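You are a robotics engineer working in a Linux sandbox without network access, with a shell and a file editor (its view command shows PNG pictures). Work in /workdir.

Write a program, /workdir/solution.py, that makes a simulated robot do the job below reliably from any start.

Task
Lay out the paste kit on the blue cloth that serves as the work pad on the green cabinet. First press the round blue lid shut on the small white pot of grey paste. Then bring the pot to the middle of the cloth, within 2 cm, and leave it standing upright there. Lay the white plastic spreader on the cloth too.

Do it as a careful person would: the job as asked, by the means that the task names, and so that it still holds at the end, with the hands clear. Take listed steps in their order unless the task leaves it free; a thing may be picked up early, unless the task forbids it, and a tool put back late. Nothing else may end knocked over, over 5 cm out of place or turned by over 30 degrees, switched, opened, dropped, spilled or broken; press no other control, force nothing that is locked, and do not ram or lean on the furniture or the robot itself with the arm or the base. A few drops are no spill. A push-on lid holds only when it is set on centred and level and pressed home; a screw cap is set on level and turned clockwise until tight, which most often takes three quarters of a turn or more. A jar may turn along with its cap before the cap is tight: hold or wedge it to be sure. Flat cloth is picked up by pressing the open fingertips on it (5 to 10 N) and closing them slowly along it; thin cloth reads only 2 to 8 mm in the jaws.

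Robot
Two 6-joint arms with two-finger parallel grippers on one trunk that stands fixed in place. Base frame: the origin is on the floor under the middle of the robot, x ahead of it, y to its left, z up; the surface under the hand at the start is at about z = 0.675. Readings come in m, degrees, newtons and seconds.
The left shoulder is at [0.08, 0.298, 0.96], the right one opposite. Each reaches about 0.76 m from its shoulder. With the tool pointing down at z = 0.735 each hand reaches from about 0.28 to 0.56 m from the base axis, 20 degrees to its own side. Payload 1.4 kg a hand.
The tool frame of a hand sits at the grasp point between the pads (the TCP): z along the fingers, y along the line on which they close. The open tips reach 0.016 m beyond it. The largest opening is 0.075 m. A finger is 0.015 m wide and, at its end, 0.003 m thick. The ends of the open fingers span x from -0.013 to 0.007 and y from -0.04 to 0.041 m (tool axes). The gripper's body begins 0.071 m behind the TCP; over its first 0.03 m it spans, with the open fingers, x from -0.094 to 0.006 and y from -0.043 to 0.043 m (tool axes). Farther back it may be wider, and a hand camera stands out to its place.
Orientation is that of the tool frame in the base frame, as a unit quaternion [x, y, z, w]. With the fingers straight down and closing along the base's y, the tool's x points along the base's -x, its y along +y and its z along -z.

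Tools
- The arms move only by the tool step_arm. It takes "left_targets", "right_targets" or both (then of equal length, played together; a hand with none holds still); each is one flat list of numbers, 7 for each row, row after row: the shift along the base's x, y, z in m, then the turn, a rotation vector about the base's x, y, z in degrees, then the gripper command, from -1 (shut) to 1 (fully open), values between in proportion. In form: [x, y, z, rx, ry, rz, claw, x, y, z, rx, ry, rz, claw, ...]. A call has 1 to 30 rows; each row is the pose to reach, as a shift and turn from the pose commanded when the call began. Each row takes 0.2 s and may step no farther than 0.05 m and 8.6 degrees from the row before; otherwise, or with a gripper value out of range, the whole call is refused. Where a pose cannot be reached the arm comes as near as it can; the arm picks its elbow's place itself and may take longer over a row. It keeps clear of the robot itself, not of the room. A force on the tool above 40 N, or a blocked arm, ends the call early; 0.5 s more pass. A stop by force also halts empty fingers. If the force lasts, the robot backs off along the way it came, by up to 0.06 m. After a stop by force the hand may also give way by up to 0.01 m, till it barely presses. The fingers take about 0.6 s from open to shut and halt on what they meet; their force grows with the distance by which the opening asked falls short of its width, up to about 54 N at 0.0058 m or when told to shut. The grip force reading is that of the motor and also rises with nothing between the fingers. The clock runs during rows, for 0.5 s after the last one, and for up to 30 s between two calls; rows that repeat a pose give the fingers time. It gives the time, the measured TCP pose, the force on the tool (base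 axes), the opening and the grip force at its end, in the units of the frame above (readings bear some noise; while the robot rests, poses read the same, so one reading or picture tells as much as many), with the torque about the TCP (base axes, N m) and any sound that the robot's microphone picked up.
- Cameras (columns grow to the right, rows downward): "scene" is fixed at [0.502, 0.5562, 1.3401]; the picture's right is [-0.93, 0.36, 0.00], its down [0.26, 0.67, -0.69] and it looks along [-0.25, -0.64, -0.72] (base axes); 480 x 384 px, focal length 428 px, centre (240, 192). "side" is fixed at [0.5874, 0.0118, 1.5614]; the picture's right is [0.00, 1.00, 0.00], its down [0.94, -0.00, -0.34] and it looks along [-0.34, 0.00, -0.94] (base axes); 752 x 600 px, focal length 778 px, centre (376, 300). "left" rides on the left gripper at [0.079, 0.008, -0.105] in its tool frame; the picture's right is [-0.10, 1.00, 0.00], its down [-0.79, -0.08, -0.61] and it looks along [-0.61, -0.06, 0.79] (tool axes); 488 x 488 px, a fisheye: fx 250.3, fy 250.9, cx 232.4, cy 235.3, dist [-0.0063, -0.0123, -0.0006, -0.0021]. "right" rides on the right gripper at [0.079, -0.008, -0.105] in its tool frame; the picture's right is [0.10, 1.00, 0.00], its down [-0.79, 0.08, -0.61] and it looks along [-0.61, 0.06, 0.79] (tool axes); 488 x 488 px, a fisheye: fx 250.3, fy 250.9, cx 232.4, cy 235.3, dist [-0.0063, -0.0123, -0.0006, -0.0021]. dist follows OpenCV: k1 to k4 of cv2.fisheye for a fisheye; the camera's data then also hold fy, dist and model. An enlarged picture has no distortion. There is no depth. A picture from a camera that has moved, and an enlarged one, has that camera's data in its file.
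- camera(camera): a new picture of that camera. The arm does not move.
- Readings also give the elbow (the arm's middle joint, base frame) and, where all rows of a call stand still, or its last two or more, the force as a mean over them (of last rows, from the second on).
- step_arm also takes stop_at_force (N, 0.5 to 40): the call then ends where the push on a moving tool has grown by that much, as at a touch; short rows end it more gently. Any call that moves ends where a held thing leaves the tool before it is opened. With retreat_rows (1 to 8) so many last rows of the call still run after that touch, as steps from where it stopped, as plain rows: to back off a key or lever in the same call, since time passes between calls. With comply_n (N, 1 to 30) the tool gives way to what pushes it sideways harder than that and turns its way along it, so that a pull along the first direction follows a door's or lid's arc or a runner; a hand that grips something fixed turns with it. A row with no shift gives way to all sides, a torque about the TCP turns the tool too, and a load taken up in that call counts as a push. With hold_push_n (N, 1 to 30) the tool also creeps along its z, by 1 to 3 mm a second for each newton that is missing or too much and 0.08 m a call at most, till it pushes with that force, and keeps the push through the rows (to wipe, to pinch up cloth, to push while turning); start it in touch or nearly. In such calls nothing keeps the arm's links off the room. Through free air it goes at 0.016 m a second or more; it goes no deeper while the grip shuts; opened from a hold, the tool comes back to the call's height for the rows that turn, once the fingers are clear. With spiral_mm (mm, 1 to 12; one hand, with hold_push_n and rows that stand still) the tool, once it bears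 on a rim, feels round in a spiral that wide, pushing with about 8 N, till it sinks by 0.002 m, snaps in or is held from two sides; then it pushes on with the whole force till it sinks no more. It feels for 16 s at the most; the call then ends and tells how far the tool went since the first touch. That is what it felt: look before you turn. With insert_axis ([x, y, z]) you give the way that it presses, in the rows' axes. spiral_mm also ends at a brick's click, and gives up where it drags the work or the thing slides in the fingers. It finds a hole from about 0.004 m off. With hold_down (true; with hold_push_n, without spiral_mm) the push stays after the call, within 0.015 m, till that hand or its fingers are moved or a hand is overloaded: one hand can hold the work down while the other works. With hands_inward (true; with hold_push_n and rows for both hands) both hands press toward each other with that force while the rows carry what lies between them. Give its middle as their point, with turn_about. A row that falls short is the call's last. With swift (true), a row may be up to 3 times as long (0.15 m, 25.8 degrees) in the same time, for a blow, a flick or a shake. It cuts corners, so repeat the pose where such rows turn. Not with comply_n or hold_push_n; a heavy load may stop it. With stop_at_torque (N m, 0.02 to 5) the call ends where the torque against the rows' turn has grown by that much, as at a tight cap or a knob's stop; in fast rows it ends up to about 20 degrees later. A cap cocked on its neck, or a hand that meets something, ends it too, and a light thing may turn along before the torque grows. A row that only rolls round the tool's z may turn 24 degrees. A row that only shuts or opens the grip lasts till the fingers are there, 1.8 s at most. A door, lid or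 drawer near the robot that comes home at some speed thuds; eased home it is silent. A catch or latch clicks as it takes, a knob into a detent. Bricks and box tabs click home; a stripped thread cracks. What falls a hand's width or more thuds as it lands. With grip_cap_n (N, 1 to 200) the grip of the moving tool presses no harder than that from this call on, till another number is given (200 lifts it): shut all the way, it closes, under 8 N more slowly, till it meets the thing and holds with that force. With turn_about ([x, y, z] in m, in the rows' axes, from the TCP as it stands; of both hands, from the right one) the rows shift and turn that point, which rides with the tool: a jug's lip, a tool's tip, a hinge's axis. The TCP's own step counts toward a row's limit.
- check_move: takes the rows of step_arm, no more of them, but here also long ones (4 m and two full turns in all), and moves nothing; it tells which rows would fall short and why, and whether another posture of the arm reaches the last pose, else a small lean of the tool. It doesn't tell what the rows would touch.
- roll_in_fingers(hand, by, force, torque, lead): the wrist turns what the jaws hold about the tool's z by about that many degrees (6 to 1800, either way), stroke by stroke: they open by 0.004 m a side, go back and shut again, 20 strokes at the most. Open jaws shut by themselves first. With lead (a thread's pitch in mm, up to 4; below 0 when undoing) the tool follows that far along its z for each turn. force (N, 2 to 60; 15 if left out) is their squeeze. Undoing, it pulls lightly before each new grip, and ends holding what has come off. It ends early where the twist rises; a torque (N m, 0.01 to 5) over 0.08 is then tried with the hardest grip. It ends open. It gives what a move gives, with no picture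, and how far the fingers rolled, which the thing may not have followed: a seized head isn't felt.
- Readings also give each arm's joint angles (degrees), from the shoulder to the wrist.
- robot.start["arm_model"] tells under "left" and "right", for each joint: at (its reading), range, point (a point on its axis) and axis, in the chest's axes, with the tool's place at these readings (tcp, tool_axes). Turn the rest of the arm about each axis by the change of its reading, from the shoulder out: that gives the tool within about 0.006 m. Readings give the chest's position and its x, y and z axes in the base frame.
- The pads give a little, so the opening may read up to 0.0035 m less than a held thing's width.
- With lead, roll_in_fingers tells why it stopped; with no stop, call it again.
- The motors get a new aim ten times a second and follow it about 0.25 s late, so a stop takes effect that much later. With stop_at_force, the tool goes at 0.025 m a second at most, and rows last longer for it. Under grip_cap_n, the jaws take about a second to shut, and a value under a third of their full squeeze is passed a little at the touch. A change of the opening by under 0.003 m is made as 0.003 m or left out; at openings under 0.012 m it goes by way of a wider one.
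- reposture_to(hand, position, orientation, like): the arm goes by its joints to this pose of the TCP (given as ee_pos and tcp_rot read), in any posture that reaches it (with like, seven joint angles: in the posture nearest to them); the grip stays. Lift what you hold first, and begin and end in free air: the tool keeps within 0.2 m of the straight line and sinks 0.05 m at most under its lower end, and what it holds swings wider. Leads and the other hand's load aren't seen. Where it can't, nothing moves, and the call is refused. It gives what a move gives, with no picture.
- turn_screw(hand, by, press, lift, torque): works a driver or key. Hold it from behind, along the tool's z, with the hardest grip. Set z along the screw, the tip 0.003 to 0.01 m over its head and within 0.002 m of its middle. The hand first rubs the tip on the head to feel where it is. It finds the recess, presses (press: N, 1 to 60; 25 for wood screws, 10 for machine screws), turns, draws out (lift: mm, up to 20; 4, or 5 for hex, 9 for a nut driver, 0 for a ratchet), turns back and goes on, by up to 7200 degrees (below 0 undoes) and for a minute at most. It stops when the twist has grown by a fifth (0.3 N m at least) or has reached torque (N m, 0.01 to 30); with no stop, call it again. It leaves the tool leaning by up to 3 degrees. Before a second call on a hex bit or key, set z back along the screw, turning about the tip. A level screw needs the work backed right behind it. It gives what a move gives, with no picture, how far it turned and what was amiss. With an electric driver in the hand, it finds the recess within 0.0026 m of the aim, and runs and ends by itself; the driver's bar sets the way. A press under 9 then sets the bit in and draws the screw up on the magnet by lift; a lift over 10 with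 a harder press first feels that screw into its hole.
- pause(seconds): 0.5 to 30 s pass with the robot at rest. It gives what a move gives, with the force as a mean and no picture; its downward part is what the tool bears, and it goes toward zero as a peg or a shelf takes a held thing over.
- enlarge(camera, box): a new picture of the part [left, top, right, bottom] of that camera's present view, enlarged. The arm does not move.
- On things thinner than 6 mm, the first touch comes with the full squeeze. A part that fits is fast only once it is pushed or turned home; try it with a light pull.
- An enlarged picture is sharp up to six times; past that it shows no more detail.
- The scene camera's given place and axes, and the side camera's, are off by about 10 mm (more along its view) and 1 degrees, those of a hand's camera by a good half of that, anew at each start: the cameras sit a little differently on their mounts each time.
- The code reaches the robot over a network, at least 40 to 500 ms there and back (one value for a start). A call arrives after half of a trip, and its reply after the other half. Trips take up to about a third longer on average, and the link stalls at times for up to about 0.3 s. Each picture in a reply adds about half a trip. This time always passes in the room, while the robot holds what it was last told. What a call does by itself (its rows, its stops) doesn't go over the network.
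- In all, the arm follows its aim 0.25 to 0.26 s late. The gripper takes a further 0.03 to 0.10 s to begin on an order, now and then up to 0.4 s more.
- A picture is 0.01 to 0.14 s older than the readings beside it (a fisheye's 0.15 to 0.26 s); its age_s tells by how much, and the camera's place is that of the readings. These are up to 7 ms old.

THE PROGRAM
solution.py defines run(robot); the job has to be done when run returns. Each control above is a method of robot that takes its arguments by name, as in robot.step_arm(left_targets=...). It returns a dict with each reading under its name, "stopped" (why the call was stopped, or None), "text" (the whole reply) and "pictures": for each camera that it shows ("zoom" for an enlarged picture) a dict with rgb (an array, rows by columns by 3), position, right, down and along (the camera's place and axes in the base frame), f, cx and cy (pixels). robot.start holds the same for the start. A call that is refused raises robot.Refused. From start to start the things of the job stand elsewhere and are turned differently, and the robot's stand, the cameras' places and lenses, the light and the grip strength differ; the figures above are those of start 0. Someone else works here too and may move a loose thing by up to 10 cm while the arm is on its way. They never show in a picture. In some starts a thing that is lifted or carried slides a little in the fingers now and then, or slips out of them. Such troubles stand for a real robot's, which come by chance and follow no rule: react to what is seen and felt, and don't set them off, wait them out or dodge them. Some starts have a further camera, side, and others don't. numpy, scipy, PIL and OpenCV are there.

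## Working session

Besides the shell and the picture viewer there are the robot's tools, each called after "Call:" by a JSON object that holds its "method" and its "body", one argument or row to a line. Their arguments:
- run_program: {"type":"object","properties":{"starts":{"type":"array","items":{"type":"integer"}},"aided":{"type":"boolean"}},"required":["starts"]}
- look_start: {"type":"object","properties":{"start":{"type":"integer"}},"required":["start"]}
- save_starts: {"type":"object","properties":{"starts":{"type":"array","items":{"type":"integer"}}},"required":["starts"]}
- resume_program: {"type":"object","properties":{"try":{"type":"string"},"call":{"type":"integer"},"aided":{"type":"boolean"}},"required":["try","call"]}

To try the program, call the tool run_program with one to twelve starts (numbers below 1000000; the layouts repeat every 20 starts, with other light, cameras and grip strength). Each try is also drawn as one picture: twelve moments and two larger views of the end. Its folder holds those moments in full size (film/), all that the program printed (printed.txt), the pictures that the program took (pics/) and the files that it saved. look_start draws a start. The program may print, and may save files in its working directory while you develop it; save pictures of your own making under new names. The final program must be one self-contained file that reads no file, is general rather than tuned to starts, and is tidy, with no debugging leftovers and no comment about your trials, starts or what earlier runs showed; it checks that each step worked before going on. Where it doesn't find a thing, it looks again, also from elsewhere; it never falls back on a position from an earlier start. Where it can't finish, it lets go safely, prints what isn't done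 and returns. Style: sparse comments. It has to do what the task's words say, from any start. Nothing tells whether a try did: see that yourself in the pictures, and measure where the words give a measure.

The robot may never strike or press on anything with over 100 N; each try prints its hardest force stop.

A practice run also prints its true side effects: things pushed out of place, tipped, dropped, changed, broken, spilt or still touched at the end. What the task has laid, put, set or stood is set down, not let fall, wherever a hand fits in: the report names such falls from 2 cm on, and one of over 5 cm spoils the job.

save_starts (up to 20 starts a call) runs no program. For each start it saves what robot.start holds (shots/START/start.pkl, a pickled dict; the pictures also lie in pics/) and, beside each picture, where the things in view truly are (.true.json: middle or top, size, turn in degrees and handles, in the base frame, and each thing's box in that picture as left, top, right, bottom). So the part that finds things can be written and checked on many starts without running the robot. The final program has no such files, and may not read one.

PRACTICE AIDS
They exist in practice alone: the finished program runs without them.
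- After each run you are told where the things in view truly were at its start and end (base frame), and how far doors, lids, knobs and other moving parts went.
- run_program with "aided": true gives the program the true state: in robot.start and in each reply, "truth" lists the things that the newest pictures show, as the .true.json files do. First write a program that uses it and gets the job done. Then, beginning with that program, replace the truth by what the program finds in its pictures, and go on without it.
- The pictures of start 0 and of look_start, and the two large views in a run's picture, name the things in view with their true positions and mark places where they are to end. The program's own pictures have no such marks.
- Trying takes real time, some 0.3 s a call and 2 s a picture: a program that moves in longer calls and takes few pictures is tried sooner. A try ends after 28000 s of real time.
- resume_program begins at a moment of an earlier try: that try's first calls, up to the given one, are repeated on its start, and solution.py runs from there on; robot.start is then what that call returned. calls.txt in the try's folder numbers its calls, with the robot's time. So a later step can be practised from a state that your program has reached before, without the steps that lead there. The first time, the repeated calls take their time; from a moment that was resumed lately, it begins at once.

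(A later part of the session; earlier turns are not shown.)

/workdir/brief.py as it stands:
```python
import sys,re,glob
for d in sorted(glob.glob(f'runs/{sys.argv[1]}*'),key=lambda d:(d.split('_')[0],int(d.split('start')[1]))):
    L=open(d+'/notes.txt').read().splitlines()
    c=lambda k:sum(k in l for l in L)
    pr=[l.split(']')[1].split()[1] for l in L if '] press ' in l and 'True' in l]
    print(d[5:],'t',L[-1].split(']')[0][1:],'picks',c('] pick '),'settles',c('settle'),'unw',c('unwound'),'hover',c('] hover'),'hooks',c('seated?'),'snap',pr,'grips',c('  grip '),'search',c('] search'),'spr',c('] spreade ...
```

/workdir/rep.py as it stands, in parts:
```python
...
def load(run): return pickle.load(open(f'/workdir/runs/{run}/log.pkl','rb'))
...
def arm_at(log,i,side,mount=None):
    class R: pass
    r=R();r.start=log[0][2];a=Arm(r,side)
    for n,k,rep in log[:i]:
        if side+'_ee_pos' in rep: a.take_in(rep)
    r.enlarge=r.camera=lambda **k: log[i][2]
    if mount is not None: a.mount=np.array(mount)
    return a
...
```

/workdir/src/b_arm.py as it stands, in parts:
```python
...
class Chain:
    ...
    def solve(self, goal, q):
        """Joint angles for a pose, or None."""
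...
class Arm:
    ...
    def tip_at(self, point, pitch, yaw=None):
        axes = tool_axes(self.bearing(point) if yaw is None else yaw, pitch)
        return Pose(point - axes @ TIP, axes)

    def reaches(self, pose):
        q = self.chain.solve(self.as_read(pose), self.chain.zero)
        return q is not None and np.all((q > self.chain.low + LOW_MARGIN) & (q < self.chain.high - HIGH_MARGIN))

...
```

Call:
{"method": "run_program", "body": {
  "starts": [2,3,5,8,9,10,14,15,17,19],
  "aided": true
}}

```text
start 2: the program ran to its end; ended at 149 s after 85 calls; force stops 0; side effects: none; picture: runs/016_start2/film.png
truly, at the start (base frame, m): thermal paste pot middle [0.478, 0.239, 0.685], turned -167.0 degrees; microfibre cloth middle [0.451, -0.061, 0.678], its own corners [[0.286, 0.108, 0.678], [0.283, -0.215, 0.679], [0.606, -0.223, 0.678], [0.608, 0.1, 0.68]], 100% lying open; plastic paste spreader middle [0.312, 0.257, 0.678], turned -127.0 degrees; paste pot lid middle [0.44, 0.17, 0.68], turned -90.0 degrees; laptop processor middle [0.676, -0.092, 0.761], turned -90.0 degrees; wireless card middle [0.681, 0.005, 0.761], turned -90.0 degrees; second second small parts cabinet drawer middle [0.715, -0.092, 0.85], slid to 0.0 (shut 0.0, open 0.125); top second small parts cabinet drawer middle [0.715, -0.092, 0.923], slid to 0.0 (shut 0.0, open 0.125); second left small parts cabinet drawer middle [0.715, 0.005, 0.85], slid to 0.0 (shut 0.0, open 0.125); top left small parts cabinet drawer middle [0.715, 0.005, 0.923], slid to 0.0 (shut 0.0, open 0.125); third second small parts cabinet drawer middle [0.715, -0.092, 0.777], slid to 0.0 (shut 0.0, open 0.125); coin cell middle [0.696, -0.175, 0.761], turned -90.0 degrees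; third left small parts cabinet drawer middle [0.715, 0.005, 0.777], slid to 0.0 (shut 0.0, open 0.125); laptop processor middle [0.716, -0.092, 0.761], turned -90.0 degrees; second third small parts cabinet drawer middle [0.715, -0.189, 0.85], slid to 0.0 (shut 0.0, open 0.125); wireless card middle [0.717, 0.005, 0.761], turned -90.0 degrees
truly, at the end (base frame, m): thermal paste pot middle [0.456, -0.067, 0.69], turned 155.0 degrees; microfibre cloth middle [0.451, -0.061, 0.678], its own corners [[0.288, 0.109, 0.678], [0.283, -0.215, 0.679], [0.606, -0.223, 0.678], [0.606, 0.099, 0.68]], 100% lying open; plastic paste spreader middle [0.494, 0.009, 0.683], turned 145.0 degrees; paste pot lid middle [0.456, -0.067, 0.698], turned -114.0 degrees; top right small parts cabinet drawer middle [0.715, -0.286, 0.923], slid to 0.0 (shut 0.0, open 0.125); second right small parts cabinet drawer middle [0.715, -0.286, 0.85], slid to 0.0 (shut 0.0, open 0.125); copper heat sink middle [0.635, 0.241, 0.68], turned -90.0 degrees; top third small parts cabinet drawer middle [0.715, -0.189, 0.923], slid to 0.0 (shut 0.0, open 0.125); second third small parts cabinet drawer middle [0.715, -0.189, 0.85], slid to 0.0 (shut 0.0, open 0.125); third right small parts cabinet drawer middle [0.715, -0.286, 0.777], slid to 0.0 (shut 0.0, open 0.125); third third small parts cabinet drawer middle [0.715, -0.189, 0.777], slid to 0.0 (shut 0.0, open 0.125)
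truly, parts that move: second second small parts cabinet drawer slides from 0 (shut) to 125 (open) mm: 0 at the start, 0 to 0 on the way, 0 at the end; top second small parts cabinet drawer slides from 0 (shut) to 125 (open) mm: 0 at the start, 0 to 0 on the way, 0 at the end; second left small parts cabinet drawer slides from 0 (shut) to 125 (open) mm: 0 at the start, 0 to 0 on the way, 0 at the end; top left small parts cabinet drawer slides from 0 (shut) to 125 (open) mm: 0 at the start, 0 to 0 on the way, 0 at the end; third second small parts cabinet drawer slides from 0 (shut) to 125 (open) mm: 0 at the start, 0 to 0 on the way, 0 at the end; third left small parts cabinet drawer slides from 0 (shut) to 125 (open) mm: 0 at the start, 0 to 0 on the way, 0 at the end; second third small parts cabinet drawer slides from 0 (shut) to 125 (open) mm: 0 at the start, 0 to 0 on the way, 0 at the end; top right small parts cabinet drawer slides from 0 (shut) to 125 (open) mm: 0 at the start, 0 to 0 on the way, 0 at the end
Trouble: the lid slipped out of the fingers
Done.

start 3: the program ran to its end; ended at 179 s after 121 calls; force stops 0; side effects: none; picture: runs/016_start3/film.png
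truly, at the start (base frame, m): thermal paste pot middle [0.534, 0.258, 0.685], turned -52.0 degrees; microfibre cloth middle [0.451, -0.061, 0.678], its own corners [[0.286, 0.108, 0.678], [0.283, -0.215, 0.679], [0.606, -0.223, 0.678], [0.608, 0.1, 0.68]], 100% lying open; plastic paste spreader middle [0.353, 0.166, 0.678], turned 101.0 degrees; paste pot lid middle [0.44, 0.17, 0.68], turned -90.0 degrees; top second small parts cabinet drawer middle [0.715, -0.091, 0.923], slid to 0.0 (shut 0.0, open 0.125); laptop processor middle [0.677, -0.091, 0.761], turned -90.0 degrees; second second small parts cabinet drawer middle [0.715, -0.091, 0.85], slid to 0.0 (shut 0.0, open 0.125); top left small parts cabinet drawer middle [0.715, 0.006, 0.923], slid to 0.0 (shut 0.0, open 0.125); top third small parts cabinet drawer middle [0.715, -0.188, 0.923], slid to 0.0 (shut 0.0, open 0.125); wireless card middle [0.681, 0.006, 0.761], turned -90.0 degrees; second left small parts cabinet drawer middle [0.715, 0.006, 0.85], slid to 0.0 (shut 0.0, open 0.125); second third small parts cabinet drawer middle [0.715, -0.188, 0.85], slid to 0.0 (shut 0.0, open 0.125); third second small parts cabinet drawer middle [0.715, -0.091, 0.777], slid to 0.0 (shut 0.0, open 0.125); laptop processor middle [0.716, -0.091, 0.761], turned -90.0 degrees; third left small parts cabinet drawer middle [0.715, 0.006, 0.777], slid to 0.0 (shut 0.0, open 0.125); third third small parts cabinet drawer middle [0.715, -0.188, 0.777], slid to 0.0 (shut 0.0, open 0.125)
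truly, at the end (base frame, m): thermal paste pot middle [0.45, -0.061, 0.69], turned -89.0 degrees; microfibre cloth middle [0.451, -0.061, 0.678], its own corners [[0.287, 0.109, 0.678], [0.283, -0.214, 0.679], [0.606, -0.223, 0.678], [0.608, 0.1, 0.68]], 100% lying open; plastic paste spreader middle [0.495, 0.009, 0.683], turned 148.0 degrees; paste pot lid middle [0.45, -0.061, 0.698], turned -117.0 degrees; top right small parts cabinet drawer middle [0.715, -0.285, 0.923], slid to 0.0 (shut 0.0, open 0.125); second right small parts cabinet drawer middle [0.715, -0.285, 0.85], slid to 0.0 (shut 0.0, open 0.125); copper heat sink middle [0.635, 0.241, 0.68], turned -90.0 degrees; top third small parts cabinet drawer middle [0.715, -0.188, 0.923], slid to 0.0 (shut 0.0, open 0.125); third right small parts cabinet drawer middle [0.715, -0.285, 0.777], slid to 0.0 (shut 0.0, open 0.125); second third small parts cabinet drawer middle [0.715, -0.188, 0.85], slid to 0.0 (shut 0.0, open 0.125); third third small parts cabinet drawer middle [0.715, -0.188, 0.777], slid to 0.0 (shut 0.0, open 0.125)
truly, parts that move: top second small parts cabinet drawer slides from 0 (shut) to 125 (open) mm: 0 at the start, 0 to 0 on the way, 0 at the end; second second small parts cabinet drawer slides from 0 (shut) to 125 (open) mm: 0 at the start, 0 to 0 on the way, 0 at the end; top left small parts cabinet drawer slides from 0 (shut) to 125 (open) mm: 0 at the start, 0 to 0 on the way, 0 at the end; top third small parts cabinet drawer slides from 0 (shut) to 125 (open) mm: 0 at the start, 0 to 0 on the way, 0 at the end; second left small parts cabinet drawer slides from 0 (shut) to 125 (open) mm: 0 at the start, 0 to 0 on the way, 0 at the end; second third small parts cabinet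 drawer slides from 0 (shut) to 125 (open) mm: 0 at the start, 0 to 0 on the way, 0 at the end; third second small parts cabinet drawer slides from 0 (shut) to 125 (open) mm: 0 at the start, 0 to 0 on the way, 0 at the end; third left small parts cabinet drawer slides from 0 (shut) to 125 (open) mm: 0 at the start, 0 to 0 on the way, 0 at the end
Trouble: the lid slipped out of the fingers
Trouble: the lid lay askew
Done.

start 5: the program ran to its end; ended at 141 s after 80 calls; force stops 0; side effects: none; picture: runs/016_start5/film.png
truly, at the start (base frame, m): thermal paste pot middle [0.521, 0.257, 0.685], turned -67.0 degrees; microfibre cloth middle [0.451, -0.061, 0.678], its own corners [[0.286, 0.108, 0.678], [0.283, -0.215, 0.679], [0.606, -0.223, 0.678], [0.608, 0.1, 0.68]], 100% lying open; plastic paste spreader middle [0.352, 0.262, 0.678], turned -123.0 degrees; paste pot lid middle [0.44, 0.17, 0.68], turned -90.0 degrees; top left small parts cabinet drawer middle [0.715, 0.006, 0.923], slid to 0.0 (shut 0.0, open 0.125); top second small parts cabinet drawer middle [0.715, -0.091, 0.923], slid to 0.0 (shut 0.0, open 0.125); second left small parts cabinet drawer middle [0.715, 0.006, 0.85], slid to 0.0 (shut 0.0, open 0.125); second second small parts cabinet drawer middle [0.715, -0.091, 0.85], slid to 0.0 (shut 0.0, open 0.125)
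truly, at the end (base frame, m): thermal paste pot middle [0.454, -0.061, 0.69], turned -103.0 degrees; microfibre cloth middle [0.451, -0.061, 0.678], its own corners [[0.288, 0.109, 0.678], [0.283, -0.214, 0.679], [0.606, -0.223, 0.678], [0.607, 0.1, 0.681]], 100% lying open; plastic paste spreader middle [0.498, 0.013, 0.683], turned 147.0 degrees; paste pot lid middle [0.454, -0.061, 0.698], turned -115.0 degrees; top right small parts cabinet drawer middle [0.715, -0.285, 0.923], slid to 0.0 (shut 0.0, open 0.125); second right small parts cabinet drawer middle [0.715, -0.285, 0.85], slid to 0.0 (shut 0.0, open 0.125); copper heat sink middle [0.635, 0.241, 0.68], turned -90.0 degrees; top third small parts cabinet drawer middle [0.715, -0.188, 0.923], slid to 0.0 (shut 0.0, open 0.125); second third small parts cabinet drawer middle [0.715, -0.188, 0.85], slid to 0.0 (shut 0.0, open 0.125); third right small parts cabinet drawer middle [0.715, -0.285, 0.777], slid to 0.0 (shut 0.0, open 0.125); third third small parts cabinet drawer middle [0.715, -0.188, 0.777], slid to 0.0 (shut 0.0, open 0.125)
truly, parts that move: top left small parts cabinet drawer slides from 0 (shut) to 125 (open) mm: 0 at the start, 0 to 0 on the way, 0 at the end; top second small parts cabinet drawer slides from 0 (shut) to 125 (open) mm: 0 at the start, 0 to 0 on the way, 0 at the end; second left small parts cabinet drawer slides from 0 (shut) to 125 (open) mm: 0 at the start, 0 to 0 on the way, 0 at the end; second second small parts cabinet drawer slides from 0 (shut) to 125 (open) mm: 0 at the start, 0 to 0 on the way, 0 at the end; top right small parts cabinet drawer slides from 0 (shut) to 125 (open) mm: 0 at the start, 0 to 0 on the way, 0 at the end; second right small parts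 cabinet drawer slides from 0 (shut) to 125 (open) mm: 0 at the start, 0 to 0 on the way, 0 at the end; top third small parts cabinet drawer slides from 0 (shut) to 125 (open) mm: 0 at the start, 0 to 0 on the way, 0 at the end; second third small parts cabinet drawer slides from 0 (shut) to 125 (open) mm: 0 at the start, 0 to 0 on the way, 0 at the end
Trouble: the lid slipped out of the fingers
Done.

start 8: the program ran to its end; ended at 253 s after 143 calls; force stops 0; side effects: none; picture: runs/016_start8/film.png
truly, at the start (base frame, m): thermal paste pot middle [0.479, 0.209, 0.685], turned 46.0 degrees; microfibre cloth middle [0.451, -0.111, 0.678], its own corners [[0.286, 0.058, 0.678], [0.283, -0.265, 0.679], [0.606, -0.273, 0.678], [0.608, 0.05, 0.68]], 100% lying open; plastic paste spreader middle [0.348, 0.164, 0.678], turned 78.0 degrees; paste pot lid middle [0.44, 0.12, 0.68], turned -90.0 degrees; copper heat sink middle [0.635, 0.191, 0.68], turned -90.0 degrees; charge button middle [0.715, 0.145, 0.707], slid to -0.0 (shut 0.0, open 0.002); top second small parts cabinet drawer middle [0.715, -0.142, 0.923], slid to 0.0 (shut 0.0, open 0.125); top left small parts cabinet drawer middle [0.715, -0.045, 0.923], slid to 0.0 (shut 0.0, open 0.125); battery charger middle [0.747, 0.225, 0.69], turned -90.0 degrees; wireless card middle [0.68, -0.045, 0.761], turned -90.0 degrees; second second small parts cabinet drawer middle [0.715, -0.142, 0.85], slid to 0.0 (shut 0.0, open 0.125); laptop processor middle [0.676, -0.142, 0.761], turned -90.0 degrees; second left small parts cabinet drawer middle [0.715, -0.045, 0.85], slid to 0.0 (shut 0.0, open 0.125); top third small parts cabinet drawer middle [0.715, -0.239, 0.923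], slid to 0.0 (shut 0.0, open 0.125); second third small parts cabinet drawer middle [0.715, -0.239, 0.85], slid to 0.0 (shut 0.0, open 0.125); third left small parts cabinet drawer middle [0.715, -0.045, 0.777], slid to 0.0 (shut 0.0, open 0.125)
truly, at the end (base frame, m): thermal paste pot middle [0.45, -0.111, 0.69], turned 13.0 degrees; microfibre cloth middle [0.451, -0.111, 0.678], its own corners [[0.286, 0.058, 0.678], [0.283, -0.265, 0.679], [0.606, -0.273, 0.678], [0.608, 0.05, 0.68]], 100% lying open; plastic paste spreader middle [0.478, -0.018, 0.683], turned -38.0 degrees; paste pot lid middle [0.45, -0.111, 0.698], turned -107.0 degrees; top right small parts cabinet drawer middle [0.715, -0.336, 0.923], slid to 0.0 (shut 0.0, open 0.125); second right small parts cabinet drawer middle [0.715, -0.336, 0.85], slid to 0.0 (shut 0.0, open 0.125); top third small parts cabinet drawer middle [0.715, -0.239, 0.923], slid to 0.0 (shut 0.0, open 0.125); second third small parts cabinet drawer middle [0.715, -0.239, 0.85], slid to 0.0 (shut 0.0, open 0.125); third right small parts cabinet drawer middle [0.715, -0.336, 0.777], slid to 0.0 (shut 0.0, open 0.125); copper heat sink middle [0.635, 0.191, 0.68], turned -90.0 degrees; third third small parts cabinet drawer middle [0.715, -0.239, 0.777], slid to 0.0 (shut 0.0, open 0.125); top second small parts cabinet drawer middle [0.715, -0.142, 0.923], slid to 0.0 (shut 0.0, open 0.125); laptop processor middle [0.676, -0.142, 0.761], turned -90.0 degrees; second second small parts cabinet drawer middle [0.715, -0.142, 0.85], slid to 0.0 (shut 0.0, open 0.125)
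truly, parts that move: charge button slides from 0 (shut) to 2 (open) mm: -0 at the start, -0 to -0 on the way, -0 at the end; top second small parts cabinet drawer slides from 0 (shut) to 125 (open) mm: 0 at the start, 0 to 0 on the way, 0 at the end; top left small parts cabinet drawer slides from 0 (shut) to 125 (open) mm: 0 at the start, 0 to 0 on the way, 0 at the end; second second small parts cabinet drawer slides from 0 (shut) to 125 (open) mm: 0 at the start, 0 to 0 on the way, 0 at the end; second left small parts cabinet drawer slides from 0 (shut) to 125 (open) mm: 0 at the start, 0 to 0 on the way, 0 at the end; top third small parts cabinet drawer slides from 0 (shut) to 125 (open) mm: 0 at the start, 0 to 0 on the way, 0 at the end; second third small parts cabinet drawer slides from 0 (shut) to 125 (open) mm: 0 at the start, 0 to 0 on the way, 0 at the end; third left small parts cabinet drawer slides from 0 (shut) to 125 (open) mm: 0 at the start, 0 to 0 on the way, 0 at the end
Trouble: the lid slipped out of the fingers
Trouble: the lid lay askew
Done.

start 9: the program ran to its end; ended at 221 s after 122 calls; force stops 0; side effects: none; picture: runs/016_start9/film.png
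truly, at the start (base frame, m): thermal paste pot middle [0.528, 0.214, 0.685], turned -169.0 degrees; microfibre cloth middle [0.451, -0.061, 0.678], its own corners [[0.286, 0.108, 0.678], [0.283, -0.215, 0.679], [0.606, -0.223, 0.678], [0.608, 0.1, 0.68]], 100% lying open; plastic paste spreader middle [0.411, 0.263, 0.678], turned 61.0 degrees; paste pot lid middle [0.44, 0.17, 0.68], turned -90.0 degrees; laptop processor middle [0.676, -0.092, 0.761], turned -90.0 degrees; wireless card middle [0.681, 0.005, 0.761], turned -90.0 degrees; second left small parts cabinet drawer middle [0.715, 0.005, 0.85], slid to 0.0 (shut 0.0, open 0.125); second second small parts cabinet drawer middle [0.715, -0.092, 0.85], slid to 0.0 (shut 0.0, open 0.125); top left small parts cabinet drawer middle [0.715, 0.005, 0.923], slid to 0.0 (shut 0.0, open 0.125); top second small parts cabinet drawer middle [0.715, -0.092, 0.923], slid to 0.0 (shut 0.0, open 0.125); third left small parts cabinet drawer middle [0.715, 0.005, 0.777], slid to 0.0 (shut 0.0, open 0.125); third second small parts cabinet drawer middle [0.715, -0.092, 0.777], slid to 0.0 (shut 0.0, open 0.125); wireless card middle [0.717, 0.005, 0.761], turned -90.0 degrees; second third small parts cabinet drawer middle [0.715, -0.189, 0.85], slid to 0.0 (shut 0.0, open 0.125); top third small parts cabinet drawer middle [0.715, -0.189, 0.923], slid to 0.0 (shut 0.0, open 0.125); copper heat sink middle [0.635, 0.241, 0.68], turned -90.0 degrees
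truly, at the end (base frame, m): thermal paste pot middle [0.451, -0.058, 0.69], turned 154.0 degrees; microfibre cloth middle [0.451, -0.061, 0.678], its own corners [[0.286, 0.108, 0.678], [0.283, -0.215, 0.679], [0.606, -0.223, 0.678], [0.608, 0.1, 0.68]], 100% lying open; plastic paste spreader middle [0.477, 0.021, 0.683], turned -35.0 degrees; paste pot lid middle [0.451, -0.058, 0.698], turned -119.0 degrees; top right small parts cabinet drawer middle [0.715, -0.286, 0.923], slid to 0.0 (shut 0.0, open 0.125); second right small parts cabinet drawer middle [0.715, -0.286, 0.85], slid to 0.0 (shut 0.0, open 0.125); copper heat sink middle [0.635, 0.241, 0.68], turned -90.0 degrees; top third small parts cabinet drawer middle [0.715, -0.189, 0.923], slid to 0.0 (shut 0.0, open 0.125); second third small parts cabinet drawer middle [0.715, -0.189, 0.85], slid to 0.0 (shut 0.0, open 0.125); third right small parts cabinet drawer middle [0.715, -0.286, 0.777], slid to 0.0 (shut 0.0, open 0.125); third third small parts cabinet drawer middle [0.715, -0.189, 0.777], slid to 0.0 (shut 0.0, open 0.125)
truly, parts that move: second left small parts cabinet drawer slides from 0 (shut) to 125 (open) mm: 0 at the start, 0 to 0 on the way, 0 at the end; second second small parts cabinet drawer slides from 0 (shut) to 125 (open) mm: 0 at the start, 0 to 0 on the way, 0 at the end; top left small parts cabinet drawer slides from 0 (shut) to 125 (open) mm: 0 at the start, 0 to 0 on the way, 0 at the end; top second small parts cabinet drawer slides from 0 (shut) to 125 (open) mm: 0 at the start, 0 to 0 on the way, 0 at the end; third left small parts cabinet drawer slides from 0 (shut) to 125 (open) mm: 0 at the start, 0 to 0 on the way, 0 at the end; third second small parts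 cabinet drawer slides from 0 (shut) to 125 (open) mm: 0 at the start, 0 to 0 on the way, 0 at the end; second third small parts cabinet drawer slides from 0 (shut) to 125 (open) mm: 0 at the start, 0 to 0 on the way, 0 at the end; top third small parts cabinet drawer slides from 0 (shut) to 125 (open) mm: 0 at the start, 0 to 0 on the way, 0 at the end
Trouble: the lid slipped out of the fingers
Trouble: the lid lay askew
Done.

start 10: the program ran to its end; ended at 132 s after 85 calls; force stops 0; side effects: none; picture: runs/016_start10/film.png
truly, at the start (base frame, m): thermal paste pot middle [0.576, 0.174, 0.685], turned 85.0 degrees; microfibre cloth middle [0.501, -0.111, 0.678], its own corners [[0.336, 0.058, 0.678], [0.333, -0.265, 0.679], [0.656, -0.273, 0.678], [0.658, 0.05, 0.68]], 100% lying open; plastic paste spreader middle [0.378, 0.108, 0.678], turned -179.0 degrees; paste pot lid middle [0.49, 0.12, 0.68], turned -90.0 degrees
truly, at the end (base frame, m): thermal paste pot middle [0.499, -0.106, 0.69], turned 55.0 degrees; microfibre cloth middle [0.501, -0.111, 0.678], its own corners [[0.335, 0.057, 0.678], [0.333, -0.265, 0.679], [0.656, -0.273, 0.678], [0.658, 0.05, 0.68]], 100% lying open; plastic paste spreader middle [0.436, -0.145, 0.683], turned 130.0 degrees; paste pot lid middle [0.499, -0.106, 0.698], turned -110.0 degrees; top right small parts cabinet drawer middle [0.765, -0.336, 0.923], slid to 0.0 (shut 0.0, open 0.125); second right small parts cabinet drawer middle [0.765, -0.336, 0.85], slid to 0.0 (shut 0.0, open 0.125); top third small parts cabinet drawer middle [0.765, -0.239, 0.923], slid to 0.0 (shut 0.0, open 0.125)
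truly, parts that move: top right small parts cabinet drawer slides from 0 (shut) to 125 (open) mm: 0 at the start, 0 to 0 on the way, 0 at the end; second right small parts cabinet drawer slides from 0 (shut) to 125 (open) mm: 0 at the start, 0 to 0 on the way, 0 at the end; top third small parts cabinet drawer slides from 0 (shut) to 125 (open) mm: 0 at the start, 0 to 0 on the way, 0 at the end; charge button slides from 0 (shut) to 2 (open) mm: -0 at the start, -0 to -0 on the way, -0 at the end; third left small parts cabinet drawer slides from 0 (shut) to 125 (open) mm: 0 at the start, 0 to 0 on the way, 0 at the end; bottom left small parts cabinet drawer slides from 0 (shut) to 125 (open) mm: 0 at the start, 0 to 0 on the way, 0 at the end; second left small parts cabinet drawer slides from 0 (shut) to 125 (open) mm: 0 at the start, 0 to 0 on the way, 0 at the end; top left small parts cabinet drawer slides from 0 (shut) to 125 (open) mm: 0 at the start, 0 to 0 on the way, 0 at the end
Trouble: the lid slipped out of the fingers
Done.

start 14: the program ran to its end; ended at 136 s after 87 calls; force stops 0; side effects: none; picture: runs/016_start14/film.png
truly, at the start (base frame, m): thermal paste pot middle [0.427, 0.219, 0.685], turned 34.0 degrees; microfibre cloth middle [0.451, -0.111, 0.678], its own corners [[0.286, 0.058, 0.678], [0.283, -0.265, 0.679], [0.606, -0.273, 0.678], [0.608, 0.05, 0.68]], 100% lying open; plastic paste spreader middle [0.307, 0.128, 0.678], turned -115.0 degrees; paste pot lid middle [0.44, 0.12, 0.68], turned -90.0 degrees; copper heat sink middle [0.635, 0.191, 0.68], turned -90.0 degrees; wireless card middle [0.68, -0.045, 0.761], turned -90.0 degrees; laptop processor middle [0.676, -0.142, 0.761],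 turned -90.0 degrees; top left small parts cabinet drawer middle [0.715, -0.045, 0.923], slid to 0.0 (shut 0.0, open 0.125); second left small parts cabinet drawer middle [0.715, -0.045, 0.85], slid to 0.0 (shut 0.0, open 0.125); top second small parts cabinet drawer middle [0.715, -0.142, 0.923], slid to 0.0 (shut 0.0, open 0.125); second second small parts cabinet drawer middle [0.715, -0.142, 0.85], slid to 0.0 (shut 0.0, open 0.125); third left small parts cabinet drawer middle [0.715, -0.045, 0.777], slid to 0.0 (shut 0.0, open 0.125); wireless card middle [0.716, -0.045, 0.761], turned -90.0 degrees; third second small parts cabinet drawer middle [0.715, -0.142, 0.777], slid to 0.0 (shut 0.0, open 0.125); charge button middle [0.715, 0.145, 0.707], slid to -0.0 (shut 0.0, open 0.002); laptop processor middle [0.716, -0.142, 0.761], turned -90.0 degrees
truly, at the end (base frame, m): thermal paste pot middle [0.456, -0.11, 0.69], turned 3.0 degrees; microfibre cloth middle [0.45, -0.111, 0.678], its own corners [[0.286, 0.058, 0.678], [0.283, -0.265, 0.679], [0.606, -0.273, 0.678], [0.608, 0.049, 0.68]], 100% lying open; plastic paste spreader middle [0.495, -0.04, 0.683], turned -40.0 degrees; paste pot lid middle [0.456, -0.11, 0.698], turned -109.0 degrees; top right small parts cabinet drawer middle [0.715, -0.336, 0.923], slid to 0.0 (shut 0.0, open 0.125); second right small parts cabinet drawer middle [0.715, -0.336, 0.85], slid to 0.0 (shut 0.0, open 0.125); top third small parts cabinet drawer middle [0.715, -0.239, 0.923], slid to 0.0 (shut 0.0, open 0.125); second third small parts cabinet drawer middle [0.715, -0.239, 0.85], slid to 0.0 (shut 0.0, open 0.125); third right small parts cabinet drawer middle [0.715, -0.336, 0.777], slid to 0.0 (shut 0.0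, open 0.125); copper heat sink middle [0.635, 0.191, 0.68], turned -90.0 degrees; third third small parts cabinet drawer middle [0.715, -0.239, 0.777], slid to 0.0 (shut 0.0, open 0.125); top second small parts cabinet drawer middle [0.715, -0.142, 0.923], slid to 0.0 (shut 0.0, open 0.125); laptop processor middle [0.676, -0.142, 0.761], turned -90.0 degrees; second second small parts cabinet drawer middle [0.715, -0.142, 0.85], slid to 0.0 (shut 0.0, open 0.125)
truly, parts that move: top left small parts cabinet drawer slides from 0 (shut) to 125 (open) mm: 0 at the start, 0 to 0 on the way, 0 at the end; second left small parts cabinet drawer slides from 0 (shut) to 125 (open) mm: 0 at the start, 0 to 0 on the way, 0 at the end; top second small parts cabinet drawer slides from 0 (shut) to 125 (open) mm: 0 at the start, 0 to 0 on the way, 0 at the end; second second small parts cabinet drawer slides from 0 (shut) to 125 (open) mm: 0 at the start, 0 to 0 on the way, 0 at the end; third left small parts cabinet drawer slides from 0 (shut) to 125 (open) mm: 0 at the start, 0 to 0 on the way, 0 at the end; third second small parts cabinet drawer slides from 0 (shut) to 125 (open) mm: 0 at the start, 0 to 0 on the way, 0 at the end; charge button slides from 0 (shut) to 2 (open) mm: -0 at the start, -0 to -0 on the way, -0 at the end; top third small parts cabinet drawer slides from 0 (shut) to 125 (open) mm: 0 at the start, 0 to 0 on the way, 0 at the end
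Trouble: the lid slipped out of the fingers
Done.

start 15: the program ran to its end; ended at 130 s after 84 calls; force stops 0; side effects: none; picture: runs/016_start15/film.png
truly, at the start (base frame, m): thermal paste pot middle [0.577, 0.233, 0.685], turned -3.0 degrees; microfibre cloth middle [0.501, -0.061, 0.678], its own corners [[0.336, 0.108, 0.678], [0.333, -0.215, 0.679], [0.656, -0.223, 0.678], [0.658, 0.1, 0.68]], 100% lying open; plastic paste spreader middle [0.386, 0.255, 0.678], turned -71.0 degrees; paste pot lid middle [0.49, 0.17, 0.68], turned -90.0 degrees
truly, at the end (base frame, m): thermal paste pot middle [0.503, -0.057, 0.69], turned -36.0 degrees; microfibre cloth middle [0.501, -0.061, 0.678], its own corners [[0.336, 0.108, 0.678], [0.333, -0.215, 0.679], [0.656, -0.223, 0.678], [0.658, 0.1, 0.68]], 100% lying open; plastic paste spreader middle [0.531, 0.023, 0.683], turned -36.0 degrees; paste pot lid middle [0.503, -0.057, 0.698], turned -112.0 degrees; top right small parts cabinet drawer middle [0.765, -0.285, 0.923], slid to 0.0 (shut 0.0, open 0.125); second right small parts cabinet drawer middle [0.765, -0.285, 0.85], slid to 0.0 (shut 0.0, open 0.125)
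truly, parts that move: top right small parts cabinet drawer slides from 0 (shut) to 125 (open) mm: 0 at the start, 0 to 0 on the way, 0 at the end; charge button slides from 0 (shut) to 2 (open) mm: -0 at the start, -0 to -0 on the way, -0 at the end; third left small parts cabinet drawer slides from 0 (shut) to 125 (open) mm: 0 at the start, 0 to 0 on the way, 0 at the end; bottom left small parts cabinet drawer slides from 0 (shut) to 125 (open) mm: 0 at the start, 0 to 0 on the way, 0 at the end; second left small parts cabinet drawer slides from 0 (shut) to 125 (open) mm: 0 at the start, 0 to 0 on the way, 0 at the end; top left small parts cabinet drawer slides from 0 (shut) to 125 (open) mm: 0 at the start, 0 to 0 on the way, 0 at the end; third second small parts cabinet drawer slides from 0 (shut) to 125 (open) mm: 0 at the start, 0 to 0 on the way, 0 at the end; bottom second small parts cabinet drawer slides from 0 (shut) to 125 (open) mm: 0 at the start, 0 to 0 on the way, 0 at the end
Trouble: the shut pot slipped out of the fingers
Done.

start 17: the program ran to its end; ended at 114 s after 64 calls; force stops 0; side effects: none; picture: runs/016_start17/film.png
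truly, at the start (base frame, m): thermal paste pot middle [0.535, 0.191, 0.685], turned 97.0 degrees; microfibre cloth middle [0.501, -0.111, 0.678], its own corners [[0.336, 0.058, 0.678], [0.333, -0.265, 0.679], [0.656, -0.273, 0.678], [0.658, 0.05, 0.68]], 100% lying open; plastic paste spreader middle [0.369, 0.153, 0.678], turned -75.0 degrees; paste pot lid middle [0.49, 0.12, 0.68], turned -90.0 degrees; laptop processor middle [0.726, -0.142, 0.761], turned -90.0 degrees; wireless card middle [0.73, -0.045, 0.761], turned -90.0 degrees; second second small parts cabinet drawer middle [0.765, -0.142, 0.85], slid to 0.0 (shut 0.0, open 0.125); top second small parts cabinet drawer middle [0.765, -0.142, 0.923], slid to 0.0 (shut 0.0, open 0.125); second third small parts cabinet drawer middle [0.765, -0.239, 0.85], slid to 0.0 (shut 0.0, open 0.125); third second small parts cabinet drawer middle [0.765, -0.142, 0.777], slid to 0.0 (shut 0.0, open 0.125); second left small parts cabinet drawer middle [0.765, -0.045, 0.85], slid to 0.0 (shut 0.0, open 0.125); top third small parts cabinet drawer middle [0.765, -0.239, 0.923], slid to 0.0 (shut 0.0, open 0.125); top left small parts cabinet drawer middle [0.765, -0.045, 0.923], slid to 0.0 (shut 0.0, open 0.125); third third small parts cabinet drawer middle [0.765, -0.239, 0.777], slid to 0.0 (shut 0.0, open 0.125); third left small parts cabinet drawer middle [0.765, -0.045, 0.777], slid to 0.0 (shut 0.0, open 0.125); wireless card middle [0.766, -0.045, 0.761], turned -90.0 degrees
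truly, at the end (base frame, m): thermal paste pot middle [0.507, -0.108, 0.69], turned 69.0 degrees; microfibre cloth middle [0.501, -0.111, 0.678], its own corners [[0.336, 0.058, 0.678], [0.333, -0.265, 0.679], [0.656, -0.273, 0.678], [0.658, 0.05, 0.68]], 100% lying open; plastic paste spreader middle [0.401, -0.019, 0.683], turned -59.0 degrees; paste pot lid middle [0.507, -0.108, 0.698], turned -111.0 degrees; top right small parts cabinet drawer middle [0.765, -0.336, 0.923], slid to 0.0 (shut 0.0, open 0.125); second right small parts cabinet drawer middle [0.765, -0.336, 0.85], slid to 0.0 (shut 0.0, open 0.125); top third small parts cabinet drawer middle [0.765, -0.239, 0.923], slid to 0.0 (shut 0.0, open 0.125)
truly, parts that move: second second small parts cabinet drawer slides from 0 (shut) to 125 (open) mm: 0 at the start, 0 to 0 on the way, 0 at the end; top second small parts cabinet drawer slides from 0 (shut) to 125 (open) mm: 0 at the start, 0 to 0 on the way, 0 at the end; second third small parts cabinet drawer slides from 0 (shut) to 125 (open) mm: 0 at the start, 0 to 0 on the way, 0 at the end; third second small parts cabinet drawer slides from 0 (shut) to 125 (open) mm: 0 at the start, 0 to 0 on the way, 0 at the end; second left small parts cabinet drawer slides from 0 (shut) to 125 (open) mm: 0 at the start, 0 to 0 on the way, 0 at the end; top third small parts cabinet drawer slides from 0 (shut) to 125 (open) mm: 0 at the start, 0 to 0 on the way, 0 at the end; top left small parts cabinet drawer slides from 0 (shut) to 125 (open) mm: 0 at the start, 0 to 0 on the way, 0 at the end; third third small parts cabinet drawer slides from 0 (shut) to 125 (open) mm: 0 at the start, 0 to 0 on the way, 0 at the end
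Trouble: the spreader slipped out of the fingers
Done.

start 19: the program ran to its end; ended at 128 s after 85 calls; force stops 0; side effects: none; picture: runs/016_start19/film.png
truly, at the start (base frame, m): thermal paste pot middle [0.367, 0.199, 0.685], turned 66.0 degrees; microfibre cloth middle [0.451, -0.111, 0.678], its own corners [[0.286, 0.058, 0.678], [0.283, -0.265, 0.679], [0.606, -0.273, 0.678], [0.608, 0.05, 0.68]], 100% lying open; plastic paste spreader middle [0.329, 0.141, 0.678], turned -173.0 degrees; paste pot lid middle [0.44, 0.12, 0.68], turned -90.0 degrees; laptop processor middle [0.676, -0.142, 0.761], turned -90.0 degrees; wireless card middle [0.68, -0.045, 0.761], turned -90.0 degrees; top left small parts cabinet drawer middle [0.715, -0.045, 0.923], slid to 0.0 (shut 0.0, open 0.125); top second small parts cabinet drawer middle [0.715, -0.142, 0.923], slid to 0.0 (shut 0.0, open 0.125); second left small parts cabinet drawer middle [0.715, -0.045, 0.85], slid to 0.0 (shut 0.0, open 0.125); second second small parts cabinet drawer middle [0.715, -0.142, 0.85], slid to 0.0 (shut 0.0, open 0.125); copper heat sink middle [0.635, 0.191, 0.68], turned -90.0 degrees; third left small parts cabinet drawer middle [0.715, -0.045, 0.777], slid to 0.0 (shut 0.0, open 0.125); third second small parts cabinet drawer middle [0.715, -0.142, 0.777], slid to 0.0 (shut 0.0, open 0.125); top third small parts cabinet drawer middle [0.715, -0.239, 0.923], slid to 0.0 (shut 0.0, open 0.125); wireless card middle [0.716, -0.045, 0.761], turned -90.0 degrees; second third small parts cabinet drawer middle [0.715, -0.239, 0.85], slid to 0.0 (shut 0.0, open 0.125)
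truly, at the end (base frame, m): thermal paste pot middle [0.454, -0.115, 0.69], turned 38.0 degrees; microfibre cloth middle [0.451, -0.111, 0.678], its own corners [[0.286, 0.058, 0.678], [0.283, -0.265, 0.679], [0.606, -0.273, 0.678], [0.608, 0.05, 0.68]], 100% lying open; plastic paste spreader middle [0.498, -0.041, 0.683], turned 145.0 degrees; paste pot lid middle [0.454, -0.115, 0.698], turned -112.0 degrees; top right small parts cabinet drawer middle [0.715, -0.336, 0.923], slid to 0.0 (shut 0.0, open 0.125); second right small parts cabinet drawer middle [0.715, -0.336, 0.85], slid to 0.0 (shut 0.0, open 0.125); top third small parts cabinet drawer middle [0.715, -0.239, 0.923], slid to 0.0 (shut 0.0, open 0.125); second third small parts cabinet drawer middle [0.715, -0.239, 0.85], slid to 0.0 (shut 0.0, open 0.125); third right small parts cabinet drawer middle [0.715, -0.336, 0.777], slid to 0.0 (shut 0.0, open 0.125); copper heat sink middle [0.635, 0.191, 0.68], turned -90.0 degrees; third third small parts cabinet drawer middle [0.715, -0.239, 0.777], slid to 0.0 (shut 0.0, open 0.125); laptop processor middle [0.676, -0.142, 0.761], turned -90.0 degrees; top second small parts cabinet drawer middle [0.715, -0.142, 0.923], slid to 0.0 (shut 0.0, open 0.125); second second small parts cabinet drawer middle [0.715, -0.142, 0.85], slid to 0.0 (shut 0.0, open 0.125)
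truly, parts that move: top left small parts cabinet drawer slides from 0 (shut) to 125 (open) mm: 0 at the start, 0 to 0 on the way, 0 at the end; top second small parts cabinet drawer slides from 0 (shut) to 125 (open) mm: 0 at the start, 0 to 0 on the way, 0 at the end; second left small parts cabinet drawer slides from 0 (shut) to 125 (open) mm: 0 at the start, 0 to 0 on the way, 0 at the end; second second small parts cabinet drawer slides from 0 (shut) to 125 (open) mm: 0 at the start, 0 to 0 on the way, 0 at the end; third left small parts cabinet drawer slides from 0 (shut) to 125 (open) mm: 0 at the start, 0 to 0 on the way, 0 at the end; third second small parts cabinet drawer slides from 0 (shut) to 125 (open) mm: 0 at the start, 0 to 0 on the way, 0 at the end; top third small parts cabinet drawer slides from 0 (shut) to 125 (open) mm: 0 at the start, 0 to 0 on the way, 0 at the end; second third small parts cabinet drawer slides from 0 (shut) to 125 (open) mm: 0 at the start, 0 to 0 on the way, 0 at the end
Trouble: the lid slipped out of the fingers
Done.
```

```bash
cd /workdir && python3 brief.py 016 | cut -c1-230; cat > t13.py <<'EOF'
from rep import *
log=load('016_start2');a=arm_at(log,1,'left')
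for pitch in (15,25,33,40,45,49):
    r=[r for r in np.arange(0.15,0.8,0.005) if a.reaches(a.tip_at(np.array([0.08+r,0.298,0.69]),pitch))]
    h=[r for r in np.arange(0.15,0.8,0.005) if a.chain.solve(a.tip_at(np.array([0.08+r,0.298,0.69]),pitch),a.chain.zero) is not None]
    print(pitch,'margin %.3f..%.3f'%(r[0],r[-1]),'hard %.3f..%.3f'%(h[0],h[-1]))
EOF
python3 t13.py; grep -h "hook down" runs/01[2-6]*/notes.txt | sed 's/.*pot \[/[/' | python3 -c "
import sys,numpy as np
P=np.array([eval(l) for l in sys.stdin]);print(np.sort(np.hypot(P[:,0]-.08,P[:,1]-.298)).round(2))"; grep -h "hook swept" runs/01[456]*/notes.txt | sed 's/.*lid-pot//' | cut -c1-14 | tr '\n' ' '
```

```text
016_start2 t 85 147.8 picks 4 settles 11 unw 0 hover 2 hooks 1 snap ['9'] grips 3 search 4 spr 2 surv 8 notips 0 TROUBLE [' the lid slipped out of the fingers'] []
016_start3 t 121 178.8 picks 9 settles 22 unw 0 hover 2 hooks 1 snap ['9'] grips 4 search 3 spr 2 surv 9 notips 0 TROUBLE [' the lid slipped out of the fingers', ' the lid lay askew'] []
016_start5 t 80 140.2 picks 4 settles 8 unw 0 hover 2 hooks 1 snap ['12'] grips 3 search 3 spr 2 surv 6 notips 3 TROUBLE [' the lid slipped out of the fingers'] []
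016_start8 t 143 251.5 picks 9 settles 22 unw 0 hover 2 hooks 1 snap ['12'] grips 5 search 4 spr 3 surv 9 notips 1 TROUBLE [' the lid slipped out of the fingers', ' the lid lay askew'] []
016_start9 t 122 220.0 picks 7 settles 17 unw 0 hover 3 hooks 1 snap ['12'] grips 4 search 3 spr 2 surv 12 notips 0 TROUBLE [' the lid slipped out of the fingers', ' the lid lay askew'] []
016_start10 t 85 131.1 picks 5 settles 12 unw 0 hover 2 hooks 1 snap ['12'] grips 3 search 3 spr 2 surv 8 notips 0 TROUBLE [' the lid slipped out of the fingers'] []
016_start14 t 87 135.6 picks 4 settles 14 unw 0 hover 2 hooks 1 snap ['12'] grips 3 search 3 spr 3 surv 8 notips 1 TROUBLE [' the lid slipped out of the fingers'] []
016_start15 t 84 129.8 picks 4 settles 13 unw 0 hover 2 hooks 1 snap ['9'] grips 3 search 3 spr 2 surv 6 notips 0 TROUBLE [' the shut pot slipped out of the fingers'] []
016_start17 t 64 112.8 picks 2 settles 7 unw 0 hover 2 hooks 1 snap ['12'] grips 2 search 3 spr 2 surv 6 notips 0 TROUBLE [' the spreader slipped out of the fingers'] []
016_start19 t 85 127.2 picks 4 settles 15 unw 1 hover 2 hooks 1 snap ['9'] grips 3 search 3 spr 2 surv 8 notips 0 TROUBLE [' the lid slipped out of the fingers'] []
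15 margin 0.160..0.525 hard 0.150..0.535
25 margin 0.205..0.565 hard 0.150..0.580
33 margin 0.235..0.600 hard 0.180..0.610
40 margin 0.260..0.630 hard 0.205..0.640
45 margin 0.275..0.645 hard 0.230..0.655
49 margin 0.285..0.660 hard 0.265..0.670
[0.3  0.3  0.3  0.34 0.36 0.36 0.36 0.4  0.41 0.41 0.43 0.44 0.44 0.45
 0.45 0.45 0.45 0.46 0.46 0.46 0.46 0.46 0.46 0.46 0.46 0.47 0.47 0.48
 0.49 0.49 0.5  0.5  0.51 0.51 0.51 0.51 0.52 0.55 0.55 0.55 0.55 0.55
 0.55 0.56 0.56 0.57 0.61]
 [-1  1 22] ti  [-1  1 21] ti  [-2  0 22] ti  [-1  0 23] ti  [-6  2 17] ti  [-2  0 21] ti  [-1  1 23] ti  [-1  0 23] ti  [-1  1 22] ti  [-2  0 22] ti  [-1  0 23] ti  [-1  0 23] ti  [-2  0 22] ti  [-2  1 20] ti  [-2  1 22] ti  [-1  1 24] ti  [-2  0 21] ti  [-1  0 21] ti  [-1  0 22] ti  [-2  0 23] ti  [-1  1 23] ti  [-2  0 22] ti 
```

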